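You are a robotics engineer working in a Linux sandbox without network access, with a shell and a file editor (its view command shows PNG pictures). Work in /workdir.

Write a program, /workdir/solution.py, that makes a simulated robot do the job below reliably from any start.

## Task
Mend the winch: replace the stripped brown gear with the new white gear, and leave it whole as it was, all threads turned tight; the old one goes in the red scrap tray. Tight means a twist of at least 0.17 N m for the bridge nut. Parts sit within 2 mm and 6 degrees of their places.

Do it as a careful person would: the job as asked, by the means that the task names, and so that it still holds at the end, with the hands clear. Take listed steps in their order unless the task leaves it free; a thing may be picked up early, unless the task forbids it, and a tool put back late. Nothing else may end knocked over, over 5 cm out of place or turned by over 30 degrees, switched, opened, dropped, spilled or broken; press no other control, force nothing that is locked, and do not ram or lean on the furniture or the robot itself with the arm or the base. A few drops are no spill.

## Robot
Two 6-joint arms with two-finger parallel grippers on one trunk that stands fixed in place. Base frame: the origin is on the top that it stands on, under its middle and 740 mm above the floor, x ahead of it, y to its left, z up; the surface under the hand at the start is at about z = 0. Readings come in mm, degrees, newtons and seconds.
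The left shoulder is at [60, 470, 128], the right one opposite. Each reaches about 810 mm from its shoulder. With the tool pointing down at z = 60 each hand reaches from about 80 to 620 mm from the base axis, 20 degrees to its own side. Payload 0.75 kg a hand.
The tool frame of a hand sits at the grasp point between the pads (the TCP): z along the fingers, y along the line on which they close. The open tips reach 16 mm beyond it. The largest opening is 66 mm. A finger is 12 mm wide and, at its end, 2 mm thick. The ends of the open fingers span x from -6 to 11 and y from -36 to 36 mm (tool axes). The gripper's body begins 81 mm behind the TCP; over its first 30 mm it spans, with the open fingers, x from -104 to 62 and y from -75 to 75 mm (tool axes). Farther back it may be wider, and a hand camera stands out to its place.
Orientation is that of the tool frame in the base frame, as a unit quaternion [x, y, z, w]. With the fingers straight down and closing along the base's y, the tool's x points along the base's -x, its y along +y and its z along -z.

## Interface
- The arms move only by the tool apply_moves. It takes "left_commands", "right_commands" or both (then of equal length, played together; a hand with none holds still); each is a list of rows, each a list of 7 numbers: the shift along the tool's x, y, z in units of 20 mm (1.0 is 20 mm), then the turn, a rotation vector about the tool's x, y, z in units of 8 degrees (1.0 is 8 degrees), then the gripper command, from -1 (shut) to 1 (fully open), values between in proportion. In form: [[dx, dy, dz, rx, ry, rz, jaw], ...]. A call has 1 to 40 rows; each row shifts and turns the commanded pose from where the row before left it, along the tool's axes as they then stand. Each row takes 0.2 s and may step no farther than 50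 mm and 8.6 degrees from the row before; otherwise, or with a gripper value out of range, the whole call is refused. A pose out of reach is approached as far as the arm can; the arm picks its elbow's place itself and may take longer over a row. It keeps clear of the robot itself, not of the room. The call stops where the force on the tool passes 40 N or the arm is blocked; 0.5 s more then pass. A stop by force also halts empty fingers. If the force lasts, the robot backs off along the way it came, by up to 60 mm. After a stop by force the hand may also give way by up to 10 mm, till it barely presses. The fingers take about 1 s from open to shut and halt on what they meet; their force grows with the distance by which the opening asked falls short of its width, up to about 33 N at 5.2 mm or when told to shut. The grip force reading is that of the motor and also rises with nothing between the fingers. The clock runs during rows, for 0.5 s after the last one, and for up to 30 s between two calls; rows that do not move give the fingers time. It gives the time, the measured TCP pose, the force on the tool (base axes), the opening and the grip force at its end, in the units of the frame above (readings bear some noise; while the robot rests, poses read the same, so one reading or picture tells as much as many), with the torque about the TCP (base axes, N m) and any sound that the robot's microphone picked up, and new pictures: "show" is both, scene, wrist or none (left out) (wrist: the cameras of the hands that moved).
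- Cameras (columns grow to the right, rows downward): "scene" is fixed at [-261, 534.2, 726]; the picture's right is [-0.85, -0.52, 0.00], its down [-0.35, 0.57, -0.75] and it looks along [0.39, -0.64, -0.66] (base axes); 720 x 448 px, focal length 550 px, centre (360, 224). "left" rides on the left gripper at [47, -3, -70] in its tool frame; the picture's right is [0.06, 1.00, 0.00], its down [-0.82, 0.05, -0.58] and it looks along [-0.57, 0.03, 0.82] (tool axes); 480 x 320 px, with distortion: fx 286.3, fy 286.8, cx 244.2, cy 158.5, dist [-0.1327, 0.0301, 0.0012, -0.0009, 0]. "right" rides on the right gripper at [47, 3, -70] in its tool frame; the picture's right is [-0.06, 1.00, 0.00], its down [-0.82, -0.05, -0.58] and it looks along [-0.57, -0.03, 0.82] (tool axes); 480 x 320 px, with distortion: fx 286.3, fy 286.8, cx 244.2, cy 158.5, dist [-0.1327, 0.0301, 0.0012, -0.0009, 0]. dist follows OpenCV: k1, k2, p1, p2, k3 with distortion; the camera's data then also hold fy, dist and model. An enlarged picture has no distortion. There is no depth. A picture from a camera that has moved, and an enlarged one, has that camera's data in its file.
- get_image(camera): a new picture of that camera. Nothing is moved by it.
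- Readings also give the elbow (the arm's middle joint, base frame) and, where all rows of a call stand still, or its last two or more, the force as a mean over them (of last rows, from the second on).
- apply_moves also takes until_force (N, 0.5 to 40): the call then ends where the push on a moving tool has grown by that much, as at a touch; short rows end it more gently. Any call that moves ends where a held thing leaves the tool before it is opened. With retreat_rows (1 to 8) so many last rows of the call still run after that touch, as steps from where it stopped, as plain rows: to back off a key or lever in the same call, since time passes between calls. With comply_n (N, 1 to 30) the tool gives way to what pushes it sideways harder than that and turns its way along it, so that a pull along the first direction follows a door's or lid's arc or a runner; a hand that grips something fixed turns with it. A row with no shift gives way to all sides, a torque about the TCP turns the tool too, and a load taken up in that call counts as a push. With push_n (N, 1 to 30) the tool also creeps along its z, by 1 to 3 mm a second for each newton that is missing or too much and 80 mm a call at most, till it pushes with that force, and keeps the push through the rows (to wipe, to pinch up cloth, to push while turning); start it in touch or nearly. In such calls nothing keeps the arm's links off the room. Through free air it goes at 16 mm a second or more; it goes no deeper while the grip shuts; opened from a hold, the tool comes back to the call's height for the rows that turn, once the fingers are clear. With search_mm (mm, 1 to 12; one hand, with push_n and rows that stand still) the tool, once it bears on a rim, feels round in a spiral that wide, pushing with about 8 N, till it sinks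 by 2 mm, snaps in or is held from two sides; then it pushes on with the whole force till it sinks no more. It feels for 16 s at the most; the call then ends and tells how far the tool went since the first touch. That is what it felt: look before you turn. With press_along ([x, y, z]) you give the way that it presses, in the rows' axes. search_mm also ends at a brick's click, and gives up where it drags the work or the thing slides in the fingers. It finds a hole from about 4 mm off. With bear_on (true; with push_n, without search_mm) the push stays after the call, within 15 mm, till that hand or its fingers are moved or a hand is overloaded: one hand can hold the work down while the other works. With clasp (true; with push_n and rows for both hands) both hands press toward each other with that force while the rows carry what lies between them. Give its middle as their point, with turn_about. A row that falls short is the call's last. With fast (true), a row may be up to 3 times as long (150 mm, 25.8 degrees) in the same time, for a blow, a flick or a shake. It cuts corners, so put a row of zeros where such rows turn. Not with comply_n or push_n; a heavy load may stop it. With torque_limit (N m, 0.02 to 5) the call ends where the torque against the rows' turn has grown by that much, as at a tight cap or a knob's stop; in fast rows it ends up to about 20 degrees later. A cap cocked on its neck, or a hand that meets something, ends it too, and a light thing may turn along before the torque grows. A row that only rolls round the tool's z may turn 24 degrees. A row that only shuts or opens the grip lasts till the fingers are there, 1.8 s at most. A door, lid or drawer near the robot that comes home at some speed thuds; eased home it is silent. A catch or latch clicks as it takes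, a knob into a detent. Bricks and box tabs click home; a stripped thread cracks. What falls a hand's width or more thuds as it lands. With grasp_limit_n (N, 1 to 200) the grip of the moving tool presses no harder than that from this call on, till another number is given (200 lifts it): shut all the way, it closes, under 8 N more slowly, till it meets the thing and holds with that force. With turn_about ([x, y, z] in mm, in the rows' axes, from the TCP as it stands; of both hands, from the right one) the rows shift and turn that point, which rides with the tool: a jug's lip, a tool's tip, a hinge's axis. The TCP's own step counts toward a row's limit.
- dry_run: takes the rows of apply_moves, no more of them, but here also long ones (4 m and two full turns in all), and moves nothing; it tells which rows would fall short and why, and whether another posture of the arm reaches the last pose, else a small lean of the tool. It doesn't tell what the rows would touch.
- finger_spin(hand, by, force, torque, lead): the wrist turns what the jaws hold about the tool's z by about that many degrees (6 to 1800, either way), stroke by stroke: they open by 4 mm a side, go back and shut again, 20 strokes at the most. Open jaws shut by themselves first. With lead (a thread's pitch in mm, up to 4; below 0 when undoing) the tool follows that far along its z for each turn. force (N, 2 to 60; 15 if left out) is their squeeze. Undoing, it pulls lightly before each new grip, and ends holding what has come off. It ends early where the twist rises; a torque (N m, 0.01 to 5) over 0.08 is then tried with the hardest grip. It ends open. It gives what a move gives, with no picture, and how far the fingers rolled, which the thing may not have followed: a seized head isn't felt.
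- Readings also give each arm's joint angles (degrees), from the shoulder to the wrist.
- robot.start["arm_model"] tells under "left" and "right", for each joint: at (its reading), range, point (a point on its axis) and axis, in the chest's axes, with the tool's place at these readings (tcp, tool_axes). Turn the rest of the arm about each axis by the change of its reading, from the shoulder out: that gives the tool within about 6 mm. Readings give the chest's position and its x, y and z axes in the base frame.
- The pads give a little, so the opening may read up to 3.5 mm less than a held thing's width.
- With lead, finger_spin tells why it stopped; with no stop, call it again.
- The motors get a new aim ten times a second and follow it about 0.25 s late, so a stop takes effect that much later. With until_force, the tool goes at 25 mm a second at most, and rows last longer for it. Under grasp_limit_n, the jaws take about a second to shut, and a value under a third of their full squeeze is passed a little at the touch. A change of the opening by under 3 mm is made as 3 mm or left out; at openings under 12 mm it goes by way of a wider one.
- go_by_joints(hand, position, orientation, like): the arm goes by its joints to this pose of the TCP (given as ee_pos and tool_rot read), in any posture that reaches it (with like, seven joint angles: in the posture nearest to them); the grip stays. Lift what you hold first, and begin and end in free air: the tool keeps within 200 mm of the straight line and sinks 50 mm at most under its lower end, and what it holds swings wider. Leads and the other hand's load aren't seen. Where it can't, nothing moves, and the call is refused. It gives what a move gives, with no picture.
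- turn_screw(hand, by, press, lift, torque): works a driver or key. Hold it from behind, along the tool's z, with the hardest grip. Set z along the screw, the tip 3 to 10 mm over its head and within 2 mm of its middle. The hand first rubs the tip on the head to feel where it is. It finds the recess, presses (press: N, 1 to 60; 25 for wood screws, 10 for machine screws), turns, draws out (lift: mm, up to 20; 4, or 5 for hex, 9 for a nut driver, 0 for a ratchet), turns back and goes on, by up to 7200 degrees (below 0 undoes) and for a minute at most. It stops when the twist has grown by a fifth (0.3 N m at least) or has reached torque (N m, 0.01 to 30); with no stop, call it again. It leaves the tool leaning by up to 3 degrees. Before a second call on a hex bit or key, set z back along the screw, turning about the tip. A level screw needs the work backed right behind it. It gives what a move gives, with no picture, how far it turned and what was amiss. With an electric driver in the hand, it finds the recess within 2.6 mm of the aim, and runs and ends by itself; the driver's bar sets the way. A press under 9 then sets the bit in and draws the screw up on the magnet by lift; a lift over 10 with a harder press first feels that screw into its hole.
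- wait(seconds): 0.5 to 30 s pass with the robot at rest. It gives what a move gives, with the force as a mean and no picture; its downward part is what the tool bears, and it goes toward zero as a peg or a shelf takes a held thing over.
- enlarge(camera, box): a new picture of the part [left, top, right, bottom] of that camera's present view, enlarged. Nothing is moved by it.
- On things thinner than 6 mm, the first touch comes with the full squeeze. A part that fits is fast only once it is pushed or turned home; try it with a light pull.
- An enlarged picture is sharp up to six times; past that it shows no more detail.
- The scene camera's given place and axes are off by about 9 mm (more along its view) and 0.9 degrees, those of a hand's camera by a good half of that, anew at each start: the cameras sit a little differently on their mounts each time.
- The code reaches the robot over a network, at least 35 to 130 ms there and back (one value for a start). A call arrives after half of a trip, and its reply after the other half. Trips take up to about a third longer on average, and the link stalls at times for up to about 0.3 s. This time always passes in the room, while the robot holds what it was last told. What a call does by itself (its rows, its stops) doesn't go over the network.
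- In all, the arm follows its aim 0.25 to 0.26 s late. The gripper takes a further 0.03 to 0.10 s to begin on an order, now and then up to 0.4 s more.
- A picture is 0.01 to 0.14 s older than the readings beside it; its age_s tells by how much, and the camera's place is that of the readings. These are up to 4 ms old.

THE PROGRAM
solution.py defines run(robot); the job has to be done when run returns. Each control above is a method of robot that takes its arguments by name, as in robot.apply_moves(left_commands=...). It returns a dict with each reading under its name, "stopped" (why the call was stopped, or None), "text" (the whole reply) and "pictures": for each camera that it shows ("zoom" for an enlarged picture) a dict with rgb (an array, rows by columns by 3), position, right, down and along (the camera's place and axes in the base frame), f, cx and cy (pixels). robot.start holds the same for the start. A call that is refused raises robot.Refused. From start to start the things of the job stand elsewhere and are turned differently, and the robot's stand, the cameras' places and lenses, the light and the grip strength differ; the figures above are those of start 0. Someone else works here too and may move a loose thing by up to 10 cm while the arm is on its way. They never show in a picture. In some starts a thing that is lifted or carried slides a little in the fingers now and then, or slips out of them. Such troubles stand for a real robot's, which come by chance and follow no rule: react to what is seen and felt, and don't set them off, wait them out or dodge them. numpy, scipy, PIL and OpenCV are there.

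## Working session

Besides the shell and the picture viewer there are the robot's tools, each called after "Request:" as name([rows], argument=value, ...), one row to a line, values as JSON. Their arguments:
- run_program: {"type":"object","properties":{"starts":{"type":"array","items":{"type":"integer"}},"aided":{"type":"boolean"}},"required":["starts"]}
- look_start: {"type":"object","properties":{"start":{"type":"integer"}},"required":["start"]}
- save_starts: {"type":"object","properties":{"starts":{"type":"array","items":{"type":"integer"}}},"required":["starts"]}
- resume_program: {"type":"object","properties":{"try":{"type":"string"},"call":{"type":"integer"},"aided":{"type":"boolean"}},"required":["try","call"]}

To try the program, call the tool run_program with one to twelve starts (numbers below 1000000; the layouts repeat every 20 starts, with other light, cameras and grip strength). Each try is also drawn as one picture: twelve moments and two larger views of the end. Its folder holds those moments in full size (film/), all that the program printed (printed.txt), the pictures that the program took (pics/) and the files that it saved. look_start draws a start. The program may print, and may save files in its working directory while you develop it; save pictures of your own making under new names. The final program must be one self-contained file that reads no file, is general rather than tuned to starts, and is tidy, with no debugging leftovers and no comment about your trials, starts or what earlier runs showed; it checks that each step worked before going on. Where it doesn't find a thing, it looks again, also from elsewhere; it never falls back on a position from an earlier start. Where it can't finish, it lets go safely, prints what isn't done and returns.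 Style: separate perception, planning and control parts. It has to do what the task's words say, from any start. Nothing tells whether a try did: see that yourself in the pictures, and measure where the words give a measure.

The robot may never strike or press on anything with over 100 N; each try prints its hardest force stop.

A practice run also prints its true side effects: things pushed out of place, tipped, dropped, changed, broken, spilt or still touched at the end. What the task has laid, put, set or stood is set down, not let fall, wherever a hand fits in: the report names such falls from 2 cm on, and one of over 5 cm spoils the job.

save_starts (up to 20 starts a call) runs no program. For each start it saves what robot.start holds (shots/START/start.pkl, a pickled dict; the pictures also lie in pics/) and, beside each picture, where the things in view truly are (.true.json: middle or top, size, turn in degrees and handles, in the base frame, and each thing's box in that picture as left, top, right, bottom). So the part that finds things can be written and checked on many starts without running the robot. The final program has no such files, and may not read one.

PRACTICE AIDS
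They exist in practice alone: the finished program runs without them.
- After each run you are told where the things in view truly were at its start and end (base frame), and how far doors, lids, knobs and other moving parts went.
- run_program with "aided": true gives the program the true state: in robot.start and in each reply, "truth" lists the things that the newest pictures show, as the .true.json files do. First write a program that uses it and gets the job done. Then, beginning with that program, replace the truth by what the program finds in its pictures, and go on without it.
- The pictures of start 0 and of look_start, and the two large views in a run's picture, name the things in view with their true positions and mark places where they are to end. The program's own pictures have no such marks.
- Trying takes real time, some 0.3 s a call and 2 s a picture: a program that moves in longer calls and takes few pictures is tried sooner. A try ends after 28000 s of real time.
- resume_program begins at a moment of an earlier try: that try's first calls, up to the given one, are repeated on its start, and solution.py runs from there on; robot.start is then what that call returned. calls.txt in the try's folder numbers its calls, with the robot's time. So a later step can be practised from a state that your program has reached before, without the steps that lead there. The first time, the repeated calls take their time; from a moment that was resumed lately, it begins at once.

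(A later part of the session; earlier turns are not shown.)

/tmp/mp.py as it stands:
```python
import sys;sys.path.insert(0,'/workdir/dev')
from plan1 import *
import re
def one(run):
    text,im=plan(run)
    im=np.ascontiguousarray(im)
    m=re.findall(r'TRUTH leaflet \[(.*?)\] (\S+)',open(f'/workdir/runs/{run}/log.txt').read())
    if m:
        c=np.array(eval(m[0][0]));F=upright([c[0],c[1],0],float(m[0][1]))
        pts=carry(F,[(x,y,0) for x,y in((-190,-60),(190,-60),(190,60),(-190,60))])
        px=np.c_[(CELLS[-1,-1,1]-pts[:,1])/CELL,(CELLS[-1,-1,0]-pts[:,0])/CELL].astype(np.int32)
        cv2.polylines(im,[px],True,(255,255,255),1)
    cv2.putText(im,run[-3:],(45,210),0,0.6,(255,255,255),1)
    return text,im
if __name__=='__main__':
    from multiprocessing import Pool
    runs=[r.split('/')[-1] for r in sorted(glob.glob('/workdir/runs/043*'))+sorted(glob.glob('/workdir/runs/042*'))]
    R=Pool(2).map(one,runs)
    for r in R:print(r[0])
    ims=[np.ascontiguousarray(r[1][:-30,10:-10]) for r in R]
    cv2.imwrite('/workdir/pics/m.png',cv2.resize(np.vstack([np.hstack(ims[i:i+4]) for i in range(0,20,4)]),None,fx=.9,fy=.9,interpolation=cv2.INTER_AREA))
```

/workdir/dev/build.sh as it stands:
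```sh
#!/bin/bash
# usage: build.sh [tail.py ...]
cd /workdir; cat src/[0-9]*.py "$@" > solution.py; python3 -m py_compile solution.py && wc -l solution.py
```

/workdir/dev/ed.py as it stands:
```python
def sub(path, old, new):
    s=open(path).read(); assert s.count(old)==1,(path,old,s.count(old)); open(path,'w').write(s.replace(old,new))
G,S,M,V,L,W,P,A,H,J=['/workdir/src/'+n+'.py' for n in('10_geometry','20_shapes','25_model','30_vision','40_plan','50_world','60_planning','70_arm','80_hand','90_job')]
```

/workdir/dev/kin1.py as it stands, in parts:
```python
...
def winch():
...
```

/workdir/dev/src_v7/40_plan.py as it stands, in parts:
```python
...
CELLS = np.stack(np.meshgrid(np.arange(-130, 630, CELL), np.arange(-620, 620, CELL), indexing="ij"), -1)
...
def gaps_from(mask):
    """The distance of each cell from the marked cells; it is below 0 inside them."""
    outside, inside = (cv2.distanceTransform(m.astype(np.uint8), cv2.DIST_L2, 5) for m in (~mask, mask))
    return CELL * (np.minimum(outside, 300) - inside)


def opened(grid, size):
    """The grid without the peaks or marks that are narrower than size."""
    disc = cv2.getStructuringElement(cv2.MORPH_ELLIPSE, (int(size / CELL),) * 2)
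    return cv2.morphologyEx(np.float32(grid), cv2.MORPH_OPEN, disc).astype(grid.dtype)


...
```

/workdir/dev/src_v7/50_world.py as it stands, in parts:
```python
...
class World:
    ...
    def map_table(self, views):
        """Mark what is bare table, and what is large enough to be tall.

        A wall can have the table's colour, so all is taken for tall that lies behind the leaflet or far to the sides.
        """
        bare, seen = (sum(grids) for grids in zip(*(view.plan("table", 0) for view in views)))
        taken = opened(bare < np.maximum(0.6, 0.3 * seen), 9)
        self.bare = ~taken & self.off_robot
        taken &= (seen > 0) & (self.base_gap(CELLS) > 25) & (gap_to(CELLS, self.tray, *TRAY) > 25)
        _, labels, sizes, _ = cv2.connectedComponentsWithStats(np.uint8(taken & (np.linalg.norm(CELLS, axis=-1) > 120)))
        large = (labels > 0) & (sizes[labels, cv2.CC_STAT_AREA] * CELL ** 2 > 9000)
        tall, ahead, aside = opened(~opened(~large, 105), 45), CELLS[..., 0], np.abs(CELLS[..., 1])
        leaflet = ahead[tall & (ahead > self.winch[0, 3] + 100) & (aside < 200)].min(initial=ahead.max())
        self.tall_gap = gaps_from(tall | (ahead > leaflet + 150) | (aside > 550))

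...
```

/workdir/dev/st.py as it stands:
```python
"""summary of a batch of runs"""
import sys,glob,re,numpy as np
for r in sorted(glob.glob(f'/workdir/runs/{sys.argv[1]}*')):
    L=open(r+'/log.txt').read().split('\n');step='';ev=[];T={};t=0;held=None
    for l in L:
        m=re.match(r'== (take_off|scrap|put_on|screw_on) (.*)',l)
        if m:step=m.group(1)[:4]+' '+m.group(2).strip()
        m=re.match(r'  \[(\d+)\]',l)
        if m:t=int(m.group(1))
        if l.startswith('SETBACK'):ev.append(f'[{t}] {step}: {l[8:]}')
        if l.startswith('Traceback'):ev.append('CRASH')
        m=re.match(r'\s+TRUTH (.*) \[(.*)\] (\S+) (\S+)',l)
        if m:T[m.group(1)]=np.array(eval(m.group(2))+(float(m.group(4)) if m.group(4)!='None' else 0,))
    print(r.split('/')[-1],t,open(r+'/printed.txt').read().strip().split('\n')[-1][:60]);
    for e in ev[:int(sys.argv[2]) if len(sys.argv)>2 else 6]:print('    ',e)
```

View /workdir/pics/m.png

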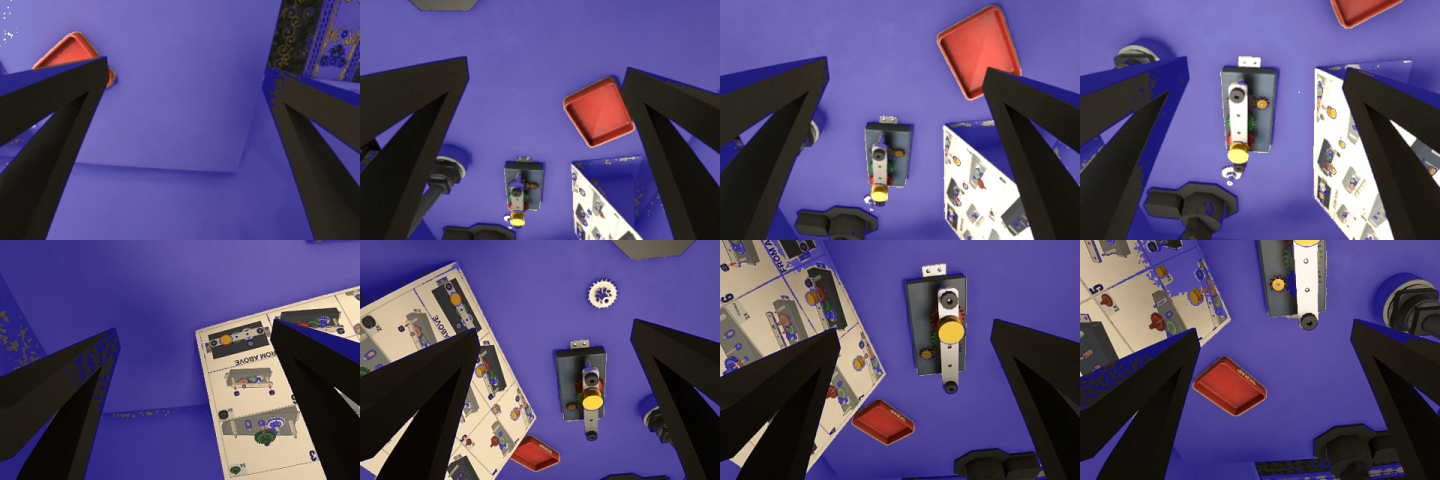

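```bash
cd /workdir; python3 - <<'E'
import sys;sys.path.insert(0,'dev')
from ed import *
sub(W,'''        tall, ahead, aside = opened(~opened(~large, 105), 45), CELLS[..., 0], np.abs(CELLS[..., 1])
        leaflet = ahead[tall & (ahead > self.winch[0, 3] + 100) & (aside < 200)].min(initial=ahead.max())
''','''        ahead, aside = CELLS[..., 0], np.abs(CELLS[..., 1])
        beyond = (ahead > self.winch[0, 3] + 100) & (aside < 400)
        tall = opened(~opened(~(large | np.maximum.accumulate(large & beyond)), 105), 45)
        leaflet = ahead[tall & beyond & (aside < 200)].min(initial=ahead.max())
''')
sub(W,'''        A wall can have the table's colour, so all is taken for tall that lies behind the leaflet or far to the sides.
''','''        Table shows under the leaflet, and a wall can have the table's colour. So all is taken for tall that lies
        behind the leaflet's front or far to the sides.
''')
E
sed -i 's/(-190,-60),(190,-60),(190,60),(-190,60)/(-210,-96),(210,-96),(210,96),(-210,96)/' /tmp/mp.py; python3 /tmp/mp.py
```

```text
170 [ 288 -101] 7s H brown [185, 1] s487 c0
171 [ 240 -103] 7s H brown [146, 28] s505 c0
172 [189 -93] 7s 
173 [337 -51] 7s H brown [224, 1] s499 c0
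174 [286 -50] 6s 
175 [138 -52] 7s 
176 [140 -55] 7s 
177 [236 -49] 7s 
178 [237 -50] 7s 
179 [239   4] 7s 
180 [137 -58] 7s 
181 [190 -99] 8s H brown [134, 64] s539 c0
182 [192  -1] 7s 
183 [237 -51] 7s 
184 [290 -99] 7s H brown [188, 1] s488 c0
185 [337 -51] 8s H brown [224, 1] s499 c0
186 [142 -96] 7s 
187 [288 -51] 7s 
188 [ 235 -101] 8s H brown [146, 7] s485 c0; !grasp white gear 18
189 [190 -56] 7s 
```

View /workdir/pics/m.png

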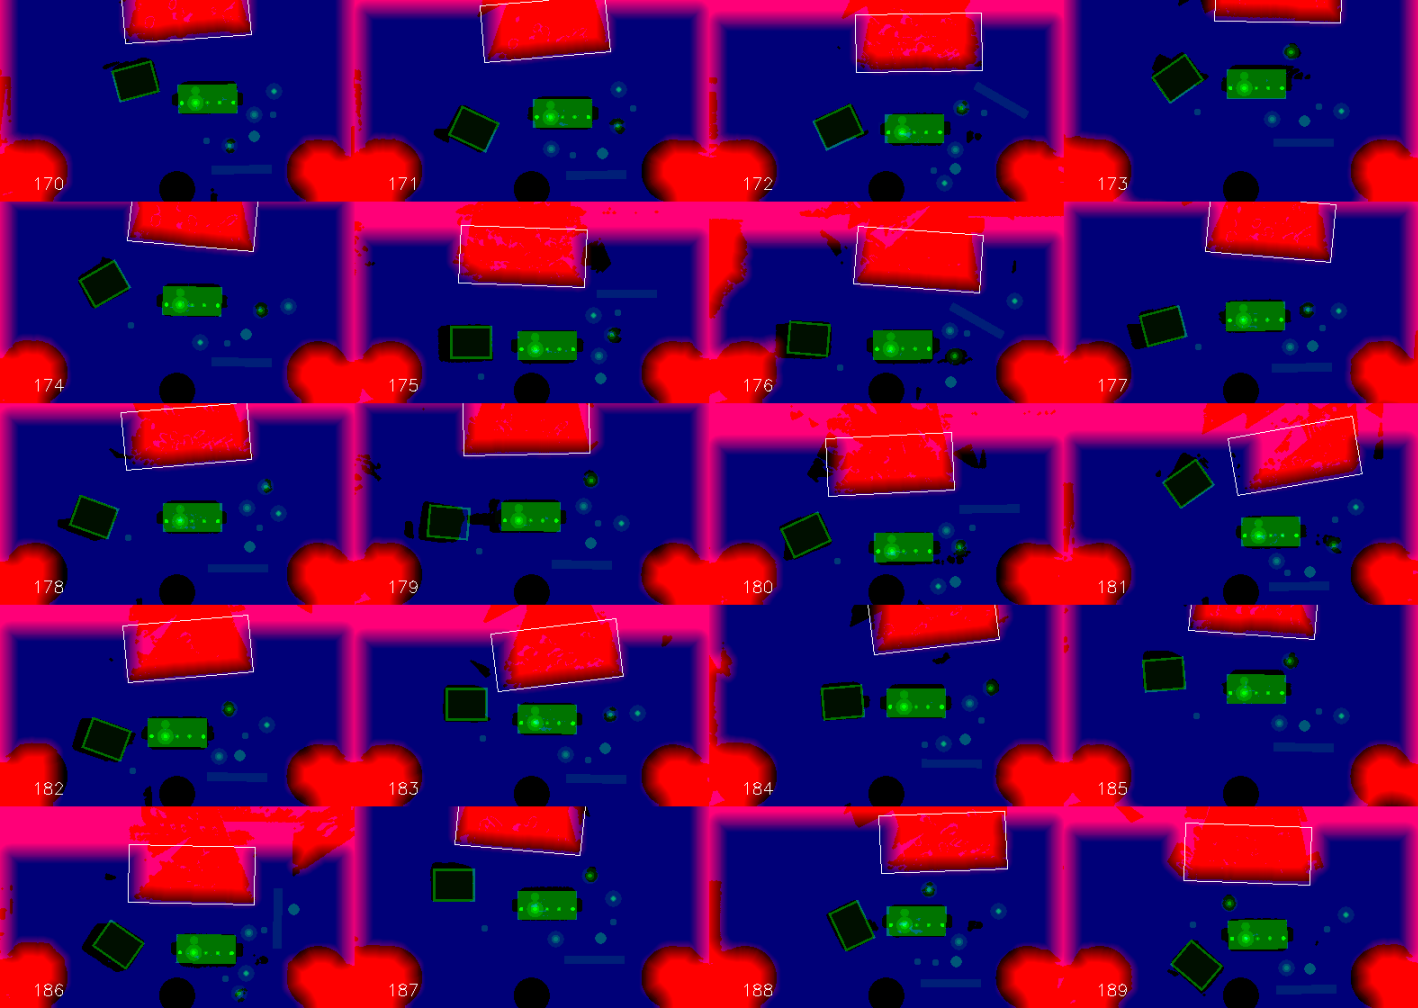

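```bash
cd /workdir; python3 - <<'E'
import sys;sys.path.insert(0,'dev')
from ed import *
sub(W,'''        leaflet = ahead[tall & beyond & (aside < 200)].min(initial=ahead.max())
        self.tall_gap = gaps_from(tall | (ahead > leaflet + 150) | (aside > 550))
''','''        leaflet = cv2.dilate(np.uint8(tall & beyond), np.ones((1, 21), np.uint8)) > 0
        front = ahead[leaflet & (aside < 200)].min(initial=ahead.max())
        self.tall_gap = gaps_from(tall | leaflet | (ahead > front + 150) | (aside > 550))
''')
E
python3 /tmp/mp.py; dev/build.sh dev/hooks.py
```

```text
170 [ 288 -101] 8s H brown [185, 1] s487 c0
171 [ 240 -103] 8s H brown [146, 28] s505 c0
172 [189 -93] 6s 
173 [337 -51] 8s H brown [224, 1] s499 c0
174 [286 -50] 7s 
175 [138 -52] 7s 
176 [140 -55] 7s 
177 [236 -49] 7s 
178 [237 -50] 7s 
179 [239   4] 7s 
180 [137 -58] 7s 
181 [190 -99] 8s H brown [134, 64] s539 c0
182 [192  -1] 7s 
183 [237 -51] 7s 
184 [290 -99] 7s H brown [188, 1] s488 c0
185 [337 -51] 7s H brown [224, 1] s499 c0
186 [142 -96] 6s 
187 [288 -51] 6s 
188 [ 235 -101] 7s H brown [146, 7] s485 c0; !grasp white gear 18
189 [190 -56] 6s 
2118 solution.py
```

View /workdir/pics/m.png

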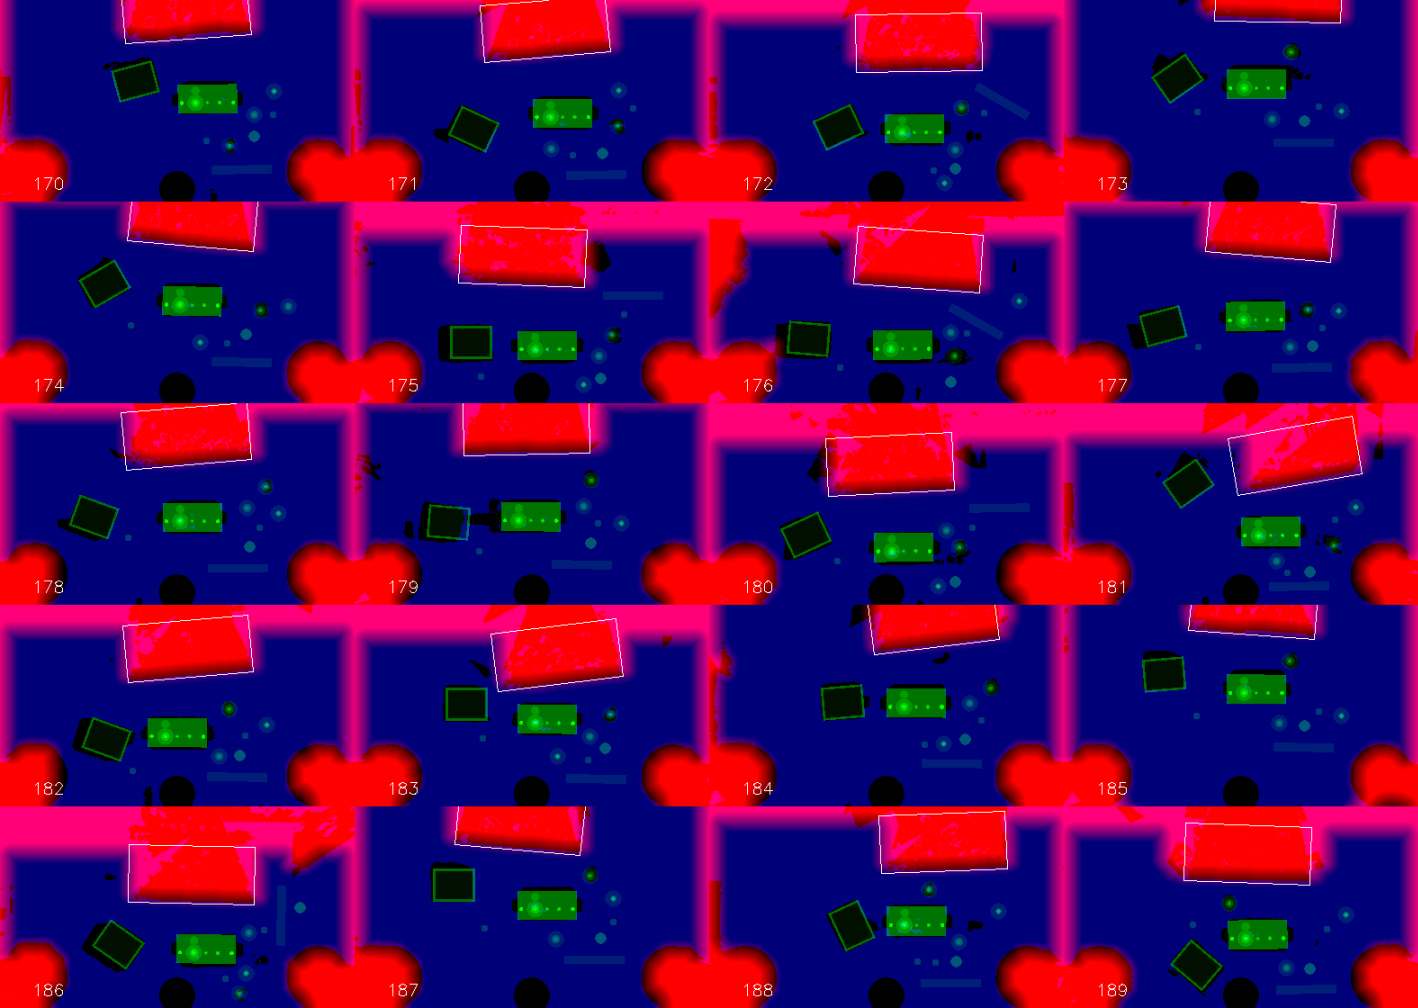

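Request:
run_program(starts=[200,201,203,205,206,208,209,210,211,212,215,216], aided=true)

```text
start 200: the program ran to its end; ended at 1174 s after 535 calls; force stops 1, the hardest at 40 N; side effects: none; picture: runs/044_start200/film.png
truly, at the start (base frame, mm): white gear middle [148.0, -236.0, 20.0], turned 168.0 degrees; green gear middle [135.0, -50.0, 56.0], turned -90.0 degrees; red gear middle [135.0, -90.0, 72.0], turned -90.0 degrees; bearing bridge middle [135.0, -50.0, 76.0], turned -90.0 degrees; winch drum middle [135.0, -90.0, 92.0], turned -90.0 degrees; bridge nut middle [135.0, 36.0, 87.0], turned -90.0 degrees; bridge nut middle [135.0, -136.0, 87.0], turned -90.0 degrees; stripped brown gear middle [135.0, -10.0, 51.0], turned -90.0 degrees; scrap tray top [186.0, 271.0, 4.0], turned -67.0 degrees; leaflet middle [425.0, -14.0, 133.0], turned -87.0 degrees; red scrap tray middle [186.0, 271.0, 14.0], turned -67.0 degrees
truly, at the end (base frame, mm): white gear middle [135.0, -10.0, 51.0], turned -158.0 degrees; green gear middle [135.0, -50.0, 56.0], turned -90.0 degrees; red gear middle [135.0, -90.0, 72.0], turned -87.0 degrees; bearing bridge middle [135.0, -50.0, 76.0], turned -91.0 degrees; winch drum middle [135.0, -90.0, 92.0], turned -87.0 degrees; bridge nut middle [135.0, 36.0, 88.0], turned 122.0 degrees; bridge nut middle [135.0, -136.0, 88.0], turned 107.0 degrees; stripped brown gear middle [189.0, 271.0, 24.0], turned -59.0 degrees; scrap tray top [186.0, 271.0, 4.0], turned -67.0 degrees; red scrap tray middle [186.0, 271.0, 14.0], turned -67.0 degrees
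The winch is mended.

start 201: the program ran to its end; ended at 1312 s after 571 calls; force stops 0; side effects: none; picture: runs/044_start201/film.png
truly, at the start (base frame, mm): white gear middle [150.0, -312.0, 20.0], turned -54.0 degrees; green gear middle [185.0, -100.0, 56.0], turned -90.0 degrees; red gear middle [185.0, -140.0, 72.0], turned -90.0 degrees; bearing bridge middle [185.0, -100.0, 76.0], turned -90.0 degrees; winch drum middle [185.0, -140.0, 92.0], turned -90.0 degrees; bridge nut middle [185.0, -14.0, 87.0], turned -90.0 degrees; bridge nut middle [185.0, -186.0, 87.0], turned -90.0 degrees; stripped brown gear middle [185.0, -60.0, 51.0], turned -90.0 degrees; scrap tray top [360.0, 175.0, 4.0], turned -55.0 degrees; leaflet middle [453.0, -182.0, 133.0], turned -80.0 degrees; red scrap tray middle [360.0, 175.0, 14.0], turned -55.0 degrees
truly, at the end (base frame, mm): white gear middle [185.0, -60.0, 51.0], turned -27.0 degrees; green gear middle [185.0, -100.0, 56.0], turned -82.0 degrees; red gear middle [185.0, -140.0, 72.0], turned -130.0 degrees; bearing bridge middle [185.0, -101.0, 76.0], turned -90.0 degrees; winch drum middle [185.0, -140.0, 92.0], turned -76.0 degrees; bridge nut middle [185.0, -14.0, 88.0], turned 129.0 degrees; bridge nut middle [185.0, -186.0, 88.0], turned 124.0 degrees; stripped brown gear middle [360.0, 176.0, 24.0], turned -67.0 degrees; scrap tray top [360.0, 175.0, 4.0], turned -55.0 degrees; leaflet middle [453.0, -182.0, 133.0], turned -80.0 degrees; red scrap tray middle [360.0, 175.0, 14.0], turned -55.0 degrees
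The winch is mended.

start 203: the program ran to its end; ended at 1121 s after 499 calls; force stops 0; side effects: none; picture: runs/044_start203/film.png
truly, at the start (base frame, mm): white gear middle [265.0, -263.0, 20.0], turned 177.0 degrees; green gear middle [235.0, -50.0, 56.0], turned -90.0 degrees; red gear middle [235.0, -90.0, 72.0], turned -90.0 degrees; bearing bridge middle [235.0, -50.0, 76.0], turned -90.0 degrees; winch drum middle [235.0, -90.0, 92.0], turned -90.0 degrees; bridge nut middle [235.0, 36.0, 87.0], turned -90.0 degrees; bridge nut middle [235.0, -136.0, 87.0], turned -90.0 degrees; stripped brown gear middle [235.0, -10.0, 51.0], turned -90.0 degrees; scrap tray top [293.0, 222.0, 4.0], turned -90.0 degrees; leaflet middle [461.0, -85.0, 133.0], turned -83.0 degrees; red scrap tray middle [293.0, 222.0, 14.0], turned -90.0 degrees
truly, at the end (base frame, mm): white gear middle [235.0, -10.0, 51.0], turned -141.0 degrees; green gear middle [235.0, -50.0, 56.0], turned -85.0 degrees; red gear middle [235.0, -90.0, 72.0], turned -92.0 degrees; bearing bridge middle [235.0, -50.0, 76.0], turned -90.0 degrees; winch drum middle [235.0, -91.0, 92.0], turned -91.0 degrees; bridge nut middle [235.0, 36.0, 88.0], turned 28.0 degrees; bridge nut middle [235.0, -136.0, 88.0], turned 104.0 degrees; stripped brown gear middle [297.0, 215.0, 24.0], turned -45.0 degrees; scrap tray top [293.0, 222.0, 4.0], turned -90.0 degrees; red scrap tray middle [293.0, 222.0, 14.0], turned -90.0 degrees
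The winch is mended.

start 205: the program ran to its end; ended at 1254 s after 565 calls; force stops 0; side effects: none; picture: runs/044_start205/film.png
truly, at the start (base frame, mm): white gear middle [441.0, -161.0, 20.0], turned -76.0 degrees; green gear middle [335.0, -50.0, 56.0], turned -90.0 degrees; red gear middle [335.0, -90.0, 72.0], turned -90.0 degrees; bearing bridge middle [335.0, -50.0, 76.0], turned -90.0 degrees; winch drum middle [335.0, -90.0, 92.0], turned -90.0 degrees; bridge nut middle [335.0, 36.0, 87.0], turned -90.0 degrees; bridge nut middle [335.0, -136.0, 87.0], turned -90.0 degrees; stripped brown gear middle [335.0, -10.0, 51.0], turned -90.0 degrees; scrap tray top [396.0, 258.0, 4.0], turned -88.0 degrees; red scrap tray middle [396.0, 258.0, 14.0], turned -88.0 degrees; leaflet middle [625.0, -43.0, 133.0], turned -94.0 degrees
truly, at the end (base frame, mm): white gear middle [335.0, -10.0, 51.0], turned -154.0 degrees; green gear middle [335.0, -50.0, 56.0], turned -94.0 degrees; red gear middle [335.0, -90.0, 72.0], turned -90.0 degrees; bearing bridge middle [335.0, -50.0, 76.0], turned -90.0 degrees; winch drum middle [335.0, -90.0, 92.0], turned -89.0 degrees; bridge nut middle [335.0, 36.0, 88.0], turned 115.0 degrees; bridge nut middle [335.0, -136.0, 88.0], turned -105.0 degrees; stripped brown gear middle [398.0, 259.0, 24.0], turned -71.0 degrees; scrap tray top [396.0, 258.0, 4.0], turned -88.0 degrees; red scrap tray middle [396.0, 258.0, 14.0], turned -88.0 degrees
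The winch is mended.

start 206: the program ran to its end; ended at 1147 s after 498 calls; force stops 0; side effects: none; picture: runs/044_start206/film.png
truly, at the start (base frame, mm): white gear middle [1.0, -214.0, 20.0], turned 123.0 degrees; green gear middle [135.0, -100.0, 56.0], turned -90.0 degrees; red gear middle [135.0, -140.0, 72.0], turned -90.0 degrees; bearing bridge middle [135.0, -100.0, 76.0], turned -90.0 degrees; winch drum middle [135.0, -140.0, 92.0], turned -90.0 degrees; bridge nut middle [135.0, -14.0, 87.0], turned -90.0 degrees; bridge nut middle [135.0, -186.0, 87.0], turned -90.0 degrees; stripped brown gear middle [135.0, -60.0, 51.0], turned -90.0 degrees; leaflet middle [401.0, -49.0, 133.0], turned -91.0 degrees
truly, at the end (base frame, mm): white gear middle [135.0, -60.0, 51.0], turned 105.0 degrees; green gear middle [135.0, -100.0, 56.0], turned -93.0 degrees; red gear middle [135.0, -140.0, 72.0], turned -91.0 degrees; bearing bridge middle [135.0, -100.0, 76.0], turned -90.0 degrees; winch drum middle [135.0, -140.0, 92.0], turned -88.0 degrees; bridge nut middle [135.0, -14.0, 88.0], turned 143.0 degrees; bridge nut middle [135.0, -186.0, 87.0], turned -132.0 degrees; stripped brown gear middle [158.0, 192.0, 24.0], turned -66.0 degrees; scrap tray top [157.0, 195.0, 4.0], turned -122.0 degrees; red scrap tray middle [157.0, 195.0, 14.0], turned -122.0 degrees
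The winch is mended.

start 208: the program ran to its end; ended at 1295 s after 566 calls; force stops 0; side effects: none; picture: runs/044_start208/film.png
truly, at the start (base frame, mm): white gear middle [351.0, -141.0, 20.0], turned 80.0 degrees; green gear middle [235.0, -100.0, 56.0], turned -90.0 degrees; red gear middle [235.0, -140.0, 72.0], turned -90.0 degrees; bearing bridge middle [235.0, -100.0, 76.0], turned -90.0 degrees; winch drum middle [235.0, -140.0, 92.0], turned -90.0 degrees; bridge nut middle [235.0, -14.0, 87.0], turned -90.0 degrees; bridge nut middle [235.0, -186.0, 87.0], turned -90.0 degrees; stripped brown gear middle [235.0, -60.0, 51.0], turned -90.0 degrees; scrap tray top [231.0, 119.0, 4.0], turned 27.0 degrees; leaflet middle [510.0, -191.0, 133.0], turned -88.0 degrees
truly, at the end (base frame, mm): white gear middle [235.0, -60.0, 51.0], turned 43.0 degrees; green gear middle [235.0, -100.0, 56.0], turned -89.0 degrees; red gear middle [235.0, -140.0, 72.0], turned -89.0 degrees; bearing bridge middle [235.0, -100.0, 76.0], turned -90.0 degrees; winch drum middle [234.0, -140.0, 92.0], turned -89.0 degrees; bridge nut middle [235.0, -14.0, 88.0], turned 139.0 degrees; bridge nut middle [235.0, -186.0, 88.0], turned -114.0 degrees; stripped brown gear middle [231.0, 120.0, 24.0], turned -86.0 degrees; scrap tray top [231.0, 119.0, 4.0], turned 27.0 degrees; leaflet middle [510.0, -191.0, 133.0], turned -88.0 degrees; red scrap tray middle [231.0, 119.0, 14.0], turned 27.0 degrees
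The winch is mended.

start 209: the program ran to its end; ended at 1258 s after 538 calls; force stops 0; side effects: none; picture: runs/044_start209/film.png
truly, at the start (base frame, mm): white gear middle [302.0, 43.0, 20.0], turned 116.0 degrees; green gear middle [185.0, -50.0, 56.0], turned -90.0 degrees; red gear middle [185.0, -90.0, 72.0], turned -90.0 degrees; bearing bridge middle [185.0, -50.0, 76.0], turned -90.0 degrees; winch drum middle [185.0, -90.0, 92.0], turned -90.0 degrees; bridge nut middle [185.0, 36.0, 87.0], turned -90.0 degrees; bridge nut middle [185.0, -136.0, 87.0], turned -90.0 degrees; stripped brown gear middle [185.0, -10.0, 51.0], turned -90.0 degrees; scrap tray top [96.0, 150.0, 4.0], turned 48.0 degrees; leaflet middle [470.0, -25.0, 133.0], turned -92.0 degrees; red scrap tray middle [96.0, 150.0, 14.0], turned 48.0 degrees
truly, at the end (base frame, mm): white gear middle [185.0, -10.0, 51.0], turned -158.0 degrees; green gear middle [185.0, -50.0, 56.0], turned -90.0 degrees; red gear middle [185.0, -90.0, 72.0], turned -89.0 degrees; bearing bridge middle [185.0, -50.0, 76.0], turned -90.0 degrees; winch drum middle [185.0, -90.0, 92.0], turned -91.0 degrees; bridge nut middle [185.0, 36.0, 88.0], turned 143.0 degrees; bridge nut middle [185.0, -136.0, 87.0], turned 117.0 degrees; stripped brown gear middle [102.0, 158.0, 24.0], turned -82.0 degrees; scrap tray top [96.0, 150.0, 4.0], turned 48.0 degrees; red scrap tray middle [96.0, 150.0, 14.0], turned 48.0 degrees
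The winch is mended.

start 210: the program ran to its end; ended at 1137 s after 483 calls; force stops 0; side effects: none; picture: runs/044_start210/film.png
truly, at the start (base frame, mm): white gear middle [141.0, -173.0, 20.0], turned 2.0 degrees; green gear middle [285.0, -100.0, 56.0], turned -90.0 degrees; red gear middle [285.0, -140.0, 72.0], turned -90.0 degrees; bearing bridge middle [285.0, -100.0, 76.0], turned -90.0 degrees; winch drum middle [285.0, -140.0, 92.0], turned -90.0 degrees; bridge nut middle [285.0, -14.0, 87.0], turned -90.0 degrees; bridge nut middle [285.0, -186.0, 87.0], turned -90.0 degrees; stripped brown gear middle [285.0, -60.0, 51.0], turned -90.0 degrees; scrap tray top [357.0, 138.0, 4.0], turned -77.0 degrees; red scrap tray middle [357.0, 138.0, 14.0], turned -77.0 degrees; leaflet middle [594.0, -33.0, 133.0], turned -86.0 degrees
truly, at the end (base frame, mm): white gear middle [285.0, -60.0, 51.0], turned 22.0 degrees; green gear middle [285.0, -100.0, 56.0], turned -91.0 degrees; red gear middle [285.0, -140.0, 72.0], turned -91.0 degrees; bearing bridge middle [285.0, -100.0, 76.0], turned -90.0 degrees; winch drum middle [285.0, -140.0, 92.0], turned -91.0 degrees; bridge nut middle [285.0, -14.0, 88.0], turned -89.0 degrees; bridge nut middle [285.0, -186.0, 87.0], turned 136.0 degrees; stripped brown gear middle [357.0, 136.0, 24.0], turned -70.0 degrees; scrap tray top [357.0, 138.0, 4.0], turned -77.0 degrees; red scrap tray middle [357.0, 138.0, 14.0], turned -77.0 degrees
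The winch is mended.

start 211: the program ran to its end; ended at 1104 s after 494 calls; force stops 0; side effects: none; picture: runs/044_start211/film.png
truly, at the start (base frame, mm): white gear middle [203.0, -284.0, 20.0], turned -102.0 degrees; green gear middle [235.0, -100.0, 56.0], turned -90.0 degrees; red gear middle [235.0, -140.0, 72.0], turned -90.0 degrees; bearing bridge middle [235.0, -100.0, 76.0], turned -90.0 degrees; winch drum middle [235.0, -140.0, 92.0], turned -90.0 degrees; bridge nut middle [235.0, -14.0, 87.0], turned -90.0 degrees; bridge nut middle [235.0, -186.0, 87.0], turned -90.0 degrees; stripped brown gear middle [235.0, -60.0, 51.0], turned -90.0 degrees; scrap tray top [197.0, 200.0, 4.0], turned -117.0 degrees; leaflet middle [533.0, -46.0, 133.0], turned -85.0 degrees; red scrap tray middle [197.0, 200.0, 14.0], turned -117.0 degrees
truly, at the end (base frame, mm): white gear middle [235.0, -60.0, 51.0], turned -72.0 degrees; green gear middle [235.0, -100.0, 56.0], turned -102.0 degrees; red gear middle [235.0, -140.0, 72.0], turned -81.0 degrees; bearing bridge middle [235.0, -100.0, 76.0], turned -90.0 degrees; winch drum middle [235.0, -140.0, 92.0], turned -75.0 degrees; bridge nut middle [235.0, -14.0, 88.0], turned 132.0 degrees; bridge nut middle [235.0, -186.0, 87.0], turned -103.0 degrees; stripped brown gear middle [200.0, 201.0, 24.0], turned -85.0 degrees; scrap tray top [197.0, 200.0, 4.0], turned -117.0 degrees; red scrap tray middle [197.0, 200.0, 14.0], turned -117.0 degrees
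The winch is mended.

start 212: the program ran to its end; ended at 1161 s after 507 calls; force stops 0; side effects: none; picture: runs/044_start212/film.png
truly, at the start (base frame, mm): white gear middle [265.0, -256.0, 20.0], turned 117.0 degrees; green gear middle [185.0, -100.0, 56.0], turned -90.0 degrees; red gear middle [185.0, -140.0, 72.0], turned -90.0 degrees; bearing bridge middle [185.0, -100.0, 76.0], turned -90.0 degrees; winch drum middle [185.0, -140.0, 92.0], turned -90.0 degrees; bridge nut middle [185.0, -14.0, 87.0], turned -90.0 degrees; bridge nut middle [185.0, -186.0, 87.0], turned -90.0 degrees; stripped brown gear middle [185.0, -60.0, 51.0], turned -90.0 degrees; scrap tray top [208.0, 156.0, 4.0], turned -66.0 degrees; leaflet middle [486.0, -111.0, 133.0], turned -89.0 degrees
truly, at the end (base frame, mm): white gear middle [185.0, -60.0, 51.0], turned 156.0 degrees; green gear middle [185.0, -100.0, 56.0], turned -85.0 degrees; red gear middle [185.0, -140.0, 72.0], turned -94.0 degrees; bearing bridge middle [185.0, -100.0, 76.0], turned -90.0 degrees; winch drum middle [185.0, -140.0, 92.0], turned -90.0 degrees; bridge nut middle [185.0, -14.0, 88.0], turned 138.0 degrees; bridge nut middle [185.0, -186.0, 88.0], turned 125.0 degrees; stripped brown gear middle [212.0, 148.0, 24.0], turned -65.0 degrees; scrap tray top [208.0, 156.0, 4.0], turned -66.0 degrees; red scrap tray middle [208.0, 156.0, 14.0], turned -66.0 degrees; leaflet middle [486.0, -111.0, 133.0], turned -89.0 degrees
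The winch is mended.

start 215: the program ran to its end; ended at 1161 s after 499 calls; force stops 0; side effects: none; picture: runs/044_start215/film.png
truly, at the start (base frame, mm): white gear middle [182.0, -267.0, 20.0], turned -52.0 degrees; green gear middle [135.0, -50.0, 56.0], turned -90.0 degrees; red gear middle [135.0, -90.0, 72.0], turned -90.0 degrees; bearing bridge middle [135.0, -50.0, 76.0], turned -90.0 degrees; winch drum middle [135.0, -90.0, 92.0], turned -90.0 degrees; bridge nut middle [135.0, 36.0, 87.0], turned -90.0 degrees; bridge nut middle [135.0, -136.0, 87.0], turned -90.0 degrees; stripped brown gear middle [135.0, -10.0, 51.0], turned -90.0 degrees; scrap tray top [158.0, 204.0, 4.0], turned -89.0 degrees; red scrap tray middle [158.0, 204.0, 14.0], turned -89.0 degrees
truly, at the end (base frame, mm): white gear middle [135.0, -10.0, 51.0], turned -23.0 degrees; green gear middle [135.0, -50.0, 56.0], turned -91.0 degrees; red gear middle [135.0, -90.0, 72.0], turned -90.0 degrees; bearing bridge middle [135.0, -50.0, 76.0], turned -90.0 degrees; winch drum middle [135.0, -90.0, 92.0], turned -91.0 degrees; bridge nut middle [135.0, 36.0, 88.0], turned -29.0 degrees; bridge nut middle [135.0, -136.0, 88.0], turned 116.0 degrees; stripped brown gear middle [161.0, 199.0, 24.0], turned -69.0 degrees; scrap tray top [158.0, 204.0, 4.0], turned -89.0 degrees; red scrap tray middle [158.0, 204.0, 14.0], turned -89.0 degrees
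The winch is mended.

start 216: the program ran to its end; ended at 1107 s after 484 calls; force stops 0; side effects: none; picture: runs/044_start216/film.png
truly, at the start (base frame, mm): white gear middle [110.0, -223.0, 20.0], turned 72.0 degrees; green gear middle [135.0, -50.0, 56.0], turned -90.0 degrees; red gear middle [135.0, -90.0, 72.0], turned -90.0 degrees; bearing bridge middle [135.0, -50.0, 76.0], turned -90.0 degrees; winch drum middle [135.0, -90.0, 92.0], turned -90.0 degrees; bridge nut middle [135.0, 36.0, 87.0], turned -90.0 degrees; bridge nut middle [135.0, -136.0, 87.0], turned -90.0 degrees; stripped brown gear middle [135.0, -10.0, 51.0], turned -90.0 degrees; scrap tray top [169.0, 261.0, 4.0], turned -92.0 degrees; leaflet middle [436.0, -109.0, 133.0], turned -94.0 degrees; red scrap tray middle [169.0, 261.0, 14.0], turned -92.0 degrees
truly, at the end (base frame, mm): white gear middle [135.0, -10.0, 51.0], turned 91.0 degrees; green gear middle [135.0, -50.0, 56.0], turned -90.0 degrees; red gear middle [135.0, -90.0, 72.0], turned -90.0 degrees; bearing bridge middle [135.0, -50.0, 76.0], turned -90.0 degrees; winch drum middle [135.0, -90.0, 92.0], turned -89.0 degrees; bridge nut middle [135.0, 36.0, 88.0], turned 137.0 degrees; bridge nut middle [135.0, -136.0, 87.0], turned 129.0 degrees; stripped brown gear middle [170.0, 259.0, 24.0], turned -62.0 degrees; scrap tray top [169.0, 261.0, 4.0], turned -92.0 degrees; red scrap tray middle [169.0, 261.0, 14.0], turned -92.0 degrees; leaflet middle [436.0, -109.0, 133.0], turned -94.0 degrees
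The winch is mended.
```

```bash
cd /workdir; python3 dev/st.py 044 2>&1 | cut -c1-220 | tail -40; grep -n -i -B6 -A3 "force passed\|40 N\|force on the tool" runs/044_start200/log.txt | cut -c1-230 | head -40
```

```text
044_start200 1174 The winch is mended.
     [755] scre near nut: the near nut is not seen where it should be
044_start201 1312 The winch is mended.
     [184] take far nut: the far nut slipped out of the fingers
     [705] put_ red gear: the red gear is not seen where it should be
     [860] scre near nut: the near nut has tipped in the fingers
044_start203 1121 The winch is mended.
044_start205 1254 The winch is mended.
044_start206 1147 The winch is mended.
044_start208 1295 The winch is mended.
     [873] scre near nut: the near nut has tipped in the fingers
044_start209 1258 The winch is mended.
     [717] put_ bridge: the bridge is not seen where it should be
044_start210 1137 The winch is mended.
044_start211 1104 The winch is mended.
044_start212 1161 The winch is mended.
     [524] scra brown gear: the brown gear does not come up
044_start215 1160 The winch is mended.
044_start216 1107 The winch is mended.
152-    fit#20 <genexpr> n=104 sup=0.91 [-0.4 -0.2  0.7 -0.  -0.1  0. ] sd [0.12 0.09 0.22 0.26 0.23 0.5 ]
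153-    fit#20 <genexpr> n=106 sup=0.85 [-0.2 -0.3  0.8  0.3 -3.6  0.1] sd [0.12 0.1  0.22 0.48 0.34 0.99]
154-    fit#20 sight_winch n=29 sup=0.48 [-0.9 -0.1 -1.1 -0.2  0.2  0.1] sd [1.75 2.13 1.77 0.59 0.75 0.57]
155-      TRUTH winch drum [29.0, -216.0, 27.0] -100.0 1
156-  [100] r tool [  36.  -227.7   37.9] tilt [-0.3 -0.2] yaw 80.8 lag [ 5.3  3.2  0.7  0.1 -0.8  0. ] F [1.3 0.7 3.9] M [-0.09 -0.05  0.07] w 35.2 32.6 
157-      TRUTH winch drum [29.0, -217.0, 11.0] -100.0 1
158:  [103] r tool [  35.7 -228.    21.9] tilt [-0.3 -0. ] yaw 80.8 lag [ 5.2  3.3 12.6  0.1 -0.7 -0.1] F [ 0.5 -1.9  0.1] M [ 0.08  0.06 -0.02] w 35.2 33.1 stopped in row 10 (right hand): the force on the tool changed by as much 
159-      TRUTH winch drum [29.0, -217.0, 11.0] -100.0 0
160-  [104] r tool [  35.7 -228.    21.9] tilt [-0.3 -0. ] yaw 80.8 lag [0. 0. 0. 0. 0. 0.] F [ 0.4 -0.8  0.1] M [0.05 0.05 0.02] w 57.1 0.0 
161-  [106] r tool [  34.9 -225.5   52. ] tilt [0.2 0. ] yaw 80.8 lag [-1.6 -4.2 -4.6 -0.9  0.2  0.5] F [ 0.2 -0.4 -5.6] M [0.08 0.07 0.11] w 57.1 0.0 
--
268-    fit#26 <genexpr> n=51 sup=0.80 [-0.6 -0.2  0.8 -0.  -0.1  0. ] sd [0.25 0.12 0.41 0.29 0.29 0.5 ]
269-    fit#26 <genexpr> n=53 sup=0.92 [-1.5 -0.3  2.  -0.4 -3.3  0. ] sd [0.31 0.14 0.51 0.81 0.85 1.  ]
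270-    fit#26 sight_winch n=10 sup=0.00 [0. 0. 0. 0. 0. 0.] sd [2.5 2.5 2.5 0.8 0.8 0.8]
271-      TRUTH bridge nut1 [213.0, -282.0, 24.0] 3.0 2
272-  [232] r tool [ 221.2 -289.9   38.7] tilt [-2.6  1.4] yaw 48.2 lag [0.9 2.1 5.3 0.6 0.4 0.2] F [2.1 1.5 2.4] M [-0.04  0.07  0.14] w 23.2 33.2 
273-      TRUTH bridge nut1 [213.0, -282.0, 8.0] 3.0 1
274:  [235] r tool [ 221.1 -289.6   22.3] tilt [-2.4  1.3] yaw 48.3 lag [ 0.5  3.5 16.4  0.8  0.2  0.4] F [0.7 0.6 2.2] M [ 0.09 -0.01 -0.02] w 23.2 32.8 stopped in row 12 (right hand): the force on the tool changed by as much as 
275-      TRUTH bridge nut1 [213.0, -282.0, 8.0] 3.0 0
276-  [237] r tool [ 220.9 -289.9   22.3] tilt [-2.5  1.3] yaw 48.3 lag [-0.2 -0.3  0.1 -0.1 -0.   0.1] F [0.6 1.3 0.8] M [-0.02  0.12  0.  ] w 45.3 0.1 
277-  [238] r tool [ 223.9 -287.2   47.7] tilt [-2.4  0.9] yaw 48.2 lag [-1.6 -3.5 -4.6 -0.9  0.6  0. ] F [ 0.9 -0.7 -6.9] M [ 0.16 -0.08  0.08] w 45.3 0.2 
--
392-    fit#32 <genexpr> n=54 sup=0.87 [-0.7  0.1  0.5  0.   0.1 -0. ] sd [0.21 0.11 0.33 0.29 0.28 0.5 ]
393-    fit#32 <genexpr> n=53 sup=0.91 [-0.9  0.1  0.7  0.2  1.1 -0. ] sd [0.27 0.13 0.41 0.8  0.72 1.  ]
394-    fit#32 sight_winch n=94 sup=0.90 [-1.7  1.8  1.2 -0.1  0.1 -0.5] sd [0.9  0.83 1.52 0.48 0.25 0.38]
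395-      TRUTH bridge nut0 [111.0, 175.0, 21.0] 23.0 1
396-  [379] l tool [111.  165.6  36.6] tilt [-0.3 -0.4] yaw -80.4 lag [ 2.6 -0.2  5.1 -1.1 -1.   0.2] F [ 0.9 -0.5  3.7] M [ 0.16 -0.05  0.04] w 23.2 33.0 
397-      TRUTH bridge nut0 [111.0, 176.0, 8.0] 23.0 1
398:  [381] l tool [111.2 166.2  23.3] tilt [ 0.1 -0.1] yaw -80.4 lag [-0.2 -0.9 19.9 -0.8 -0.6 -0.6] F [-0.6  2.5 -1.1] M [-0.1  -0.07  0.02] w 23.2 32.6 stopped in row 9 (left hand): the force on the tool changed by as much as w
399-      TRUTH bridge nut0 [111.0, 175.0, 8.0] 23.0 0
400-  [382] l tool [111.7 166.2  23.4] tilt [ 0.2 -0.3] yaw -80.4 lag [ 0.5  0.   0.1  0.1 -0.2  0. ] F [1.1 1.2 0.5] M [ 0.11  0.05 -0.04] w 45.1 0.0 
401-  [384] l tool [112.3 162.6  48.8] tilt [-0.3 -0.4] yaw -80.4 lag [ 1.5  2.9 -6.2  0.9  0.1  0.3] F [ 1.5  0.7 -6.1] M [-0.12 -0.06 -0.1 ] w 45.1 0.1 
--
430-    fit#37 <genexpr> n=143 sup=0.94 [ 0.1 -0.2 -0.7  0.  -0.1 -0.2] sd [0.19 0.05 0.24 0.3  0.15 0.06]
431-    fit#37 <genexpr> n=142 sup=0.92 [ 0.2 -0.3 -0.8  0.2 -0.1 -0.2] sd [0.19 0.08 0.27 0.89 0.18 0.06]
432-    fit#37 sight_winch n=21 sup=0.24 [-0.5 -0.8 -1.3 -0.5 -0.3  0.4] sd [2.17 2.38 2.13 0.58 0.71 0.48]
433-      TRUTH bearing bridge [275.0, -360.0, 18.0] -90.0 1
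434-  [410] r tool [ 283.9 -368.9   32. ] tilt [-0.5  0.4] yaw 90.4 lag [ 1.4  0.6  0.6  0.5  0.  -0.2] F [0.1 1.5 3.2] M [-0.07  0.07 -0.07] w 29.2 33.1 
435-      TRUTH bearing bridge [274.0, -360.0, 4.0] -89.0 1
436:  [413] r tool [ 283.  -369.    18.3] tilt [-0.4  0.3] yaw 90.7 lag [ 0.8  1.2 14.7  0.7 -0.1  0. ] F [0.8 1.4 0.5] M [-0.02 -0.3  -0.03] w 29.2 32.2 stopped in row 10 (right hand): the force on the tool changed by as much as 
```

```bash
cd /workdir; grep -n "stopped in" runs/044_start200/log.txt | grep -v "changed by as much\|torque" | cut -c1-330; n=$(grep -n "stopped in" runs/044_start200/log.txt | grep -v "changed by as much\|torque" | head -1 | cut -d: -f1); sed -n "$((n-22)),$((n+8))p" runs/044_start200/log.txt | grep -v "fit#" | cut -c1-200; echo ======; n=$(grep -n "SETBACK" runs/044_start212/log.txt | head -1 | cut -d: -f1); sed -n "$((n-14)),$((n+6))p" runs/044_start212/log.txt | grep -v "fit#" | cut -c1-200
```

```text
1233:  [978] r tool [ 142.4 -145.3  107.6] tilt [-0.8  0.9] yaw -174.0 lag [ 0.9  1.1 13.9  0.7  0.2 -0.1] F [-2.  -3.  -4.6] M [ 0.44 -0.2  -0.19] w 23.2 33.0 stopped in row 4 (right hand): the force on the tool passed its limit at 40 N (the readings are from after the stop); the commanded pose is now the measured one stops so 
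== offer 
      TRUTH bridge nut1 [136.0, -137.0, 114.0] 140.0 2
  [972] r tool [ 142.1 -146.4  128. ] tilt [-0.6  0.7] yaw -174.2 lag [ 0.9 -0.6  4.8  0.7 -0.1 -0.3] F [1.  0.5 3.2] M [-0.12 -0.08 -0.09] w 23.2 32.4 
      TRUTH bridge nut1 [134.0, -135.0, 101.0] 141.0 2
  [973] r tool [ 140.2 -144.   115. ] tilt [-0.3  0.6] yaw -173.8 lag [-2.5  1.5  4.5  1.  -0.   0. ] F [-0.6  1.5  3.7] M [-0.07  0.08 -0.16] w 23.2 33.3 
      TRUTH bridge nut1 [136.0, -136.0, 98.0] 140.0 2
  [975] r tool [ 142.9 -145.5  112. ] tilt [-0.7  0.7] yaw -173.9 lag [-1.   0.8  2.6  0.8 -0.1 -0. ] F [-0.9  1.   4.1] M [-0.08  0.09 -0.07] w 23.2 33.3 
      TRUTH bridge nut1 [135.0, -135.0, 99.0] 140.0 2
  [977] r tool [ 142.2 -144.8  112.7] tilt [-0.5  1. ] yaw -173.9 lag [-1.4  1.5  2.4  1.   0.1 -0. ] F [-0.9  2.   3.7] M [-0.1   0.15 -0.19] w 23.2 32.8 
      TRUTH bridge nut1 [135.0, -136.0, 94.0] 144.0 0
  [978] r tool [ 142.4 -145.3  107.6] tilt [-0.8  0.9] yaw -174.0 lag [ 0.9  1.1 13.9  0.7  0.2 -0.1] F [-2.  -3.  -4.6] M [ 0.44 -0.2  -0.19] w 23.2 33.0 stopped in row 4 (right hand): the force on t
   gap 5.0 [-0.3 -0.3] 0.2
  [980] r tool [ 142.5 -145.8  107.6] tilt [-0.9  0.9] yaw -174.0 lag [-0.1 -0.3  3.  -0.1 -0.   0. ] F [-0.9 -3.8  1. ] M [-0.07 -0.08 -0.1 ] w 23.2 32.8  stops so far: 1, the hardest at 40 N
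      TRUTH bridge nut1 [135.0, -136.0, 93.0] -97.0 0
  [989] r tool [ 139.  -143.2  106.5] tilt [-1.5  0.4] yaw -53.7 lag [-1.2  0.4  2.9  0.3  0.2  0.5] F [-0.5 -3.3  1.8] M [0.16 0.09 0.14] w 23.2 33.0  stops so far: 1, the hardest at 40 N
      TRUTH bridge nut1 [135.0, -136.0, 93.0] -98.0 0
======
  [507] r tool [ 230.2 -398.9  320.8] tilt [-0.1 -0. ] yaw 90.1 lag [ 3.   1.9  1.  -0.2  0.5  0.3] F [5.5 3.1 5. ] M [ 0.14 -0.13  0.03] w 65.8 0.0 
   grasp brown gear [-90.2   0.    0. ] [ 0  0 24] 36.0 0.4
== take_hold 
  [508] l tool [228.7 400.9 319.7] tilt [-0.3 -0.3] yaw -90.1 lag [-0.5  0.8 -2.2  0.1 -0.3 -0.2] F [-0.6 -1.  -0.1] M [ 0.03 -0.07  0.07] w 36.1 0.1 
  [513] l tool [189.6 -53.5 129.7] tilt [-0.7  0.1] yaw -90.0 lag [  3.    2.7 -13.    1.6  -0.3   0.2] F [  4.8 -13.1   3.6] M [ 0.16 -0.05 -0.1 ] w 36.1 0.1 
  [515] l tool [188.4 -54.8  94.3] tilt [ 0.1 -0.1] yaw -90.5 lag [ -3.6   2.1 -20.8   2.3  -0.2  -0.2] F [  4.2 -22.2   0.8] M [0.1  0.14 0.11] w 36.1 0.2 
  [518] l tool [189.6 -55.2  71.9] tilt [-0.1 -0.3] yaw -90.4 lag [-1.4  0.9 -4.6  0.6 -1.  -0.7] F [ 0.6 -3.8  4. ] M [ 0.11  0.01 -0.1 ] w 36.1 0.1 
   miss [-0.1  0.7 -0.2]
  [519] l tool [189.3 -53.9  69.1] tilt [ 0.3 -0. ] yaw -90.4 lag [-1.7  2.2 -7.4  1.  -0.7 -0.7] F [-1.9  6.4  1.9] M [-0.1  -0.06 -0.07] w 12.8 33.1 
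== lift brown gear
      TRUTH stripped brown gear [186.0, -60.0, 110.0] -90.0 0
  [524] l tool [189.5 -54.3 128.2] tilt [ 0.4 -0.1] yaw -90.5 lag [-0.6  3.  -9.7  1.4 -0.5 -0.1] F [-2.2  4.6 -1.8] M [-0.11 -0.08  0.01] w 12.8 33.1 stopped in row 16 (left hand): the force on the t
SETBACK the brown gear does not come up
CHECKPOINT setback226 call 226 real 525s
== back_off
      TRUTH stripped brown gear [185.0, -60.0, 51.0] -91.0 0
  [525] l tool [189.4 -53.8 128.2] tilt [ 0.5 -0.1] yaw -90.5 lag [-0.1  0.5  0.   0.2 -0.   0. ] F [-2.2  9.4 -2.7] M [-0.13 -0.09  0.01] w 34.8 0.0 
  [527] l tool [189.  -51.6 147.6] tilt [ 0.6 -0. ] yaw -90.5 lag [-0.7  2.  -0.5  0.1  0.  -0.1] F [-3.6 17.5 -5. ] M [-0.14 -0.06  0.08] w 34.8 0.0 
== locate brown gear
```

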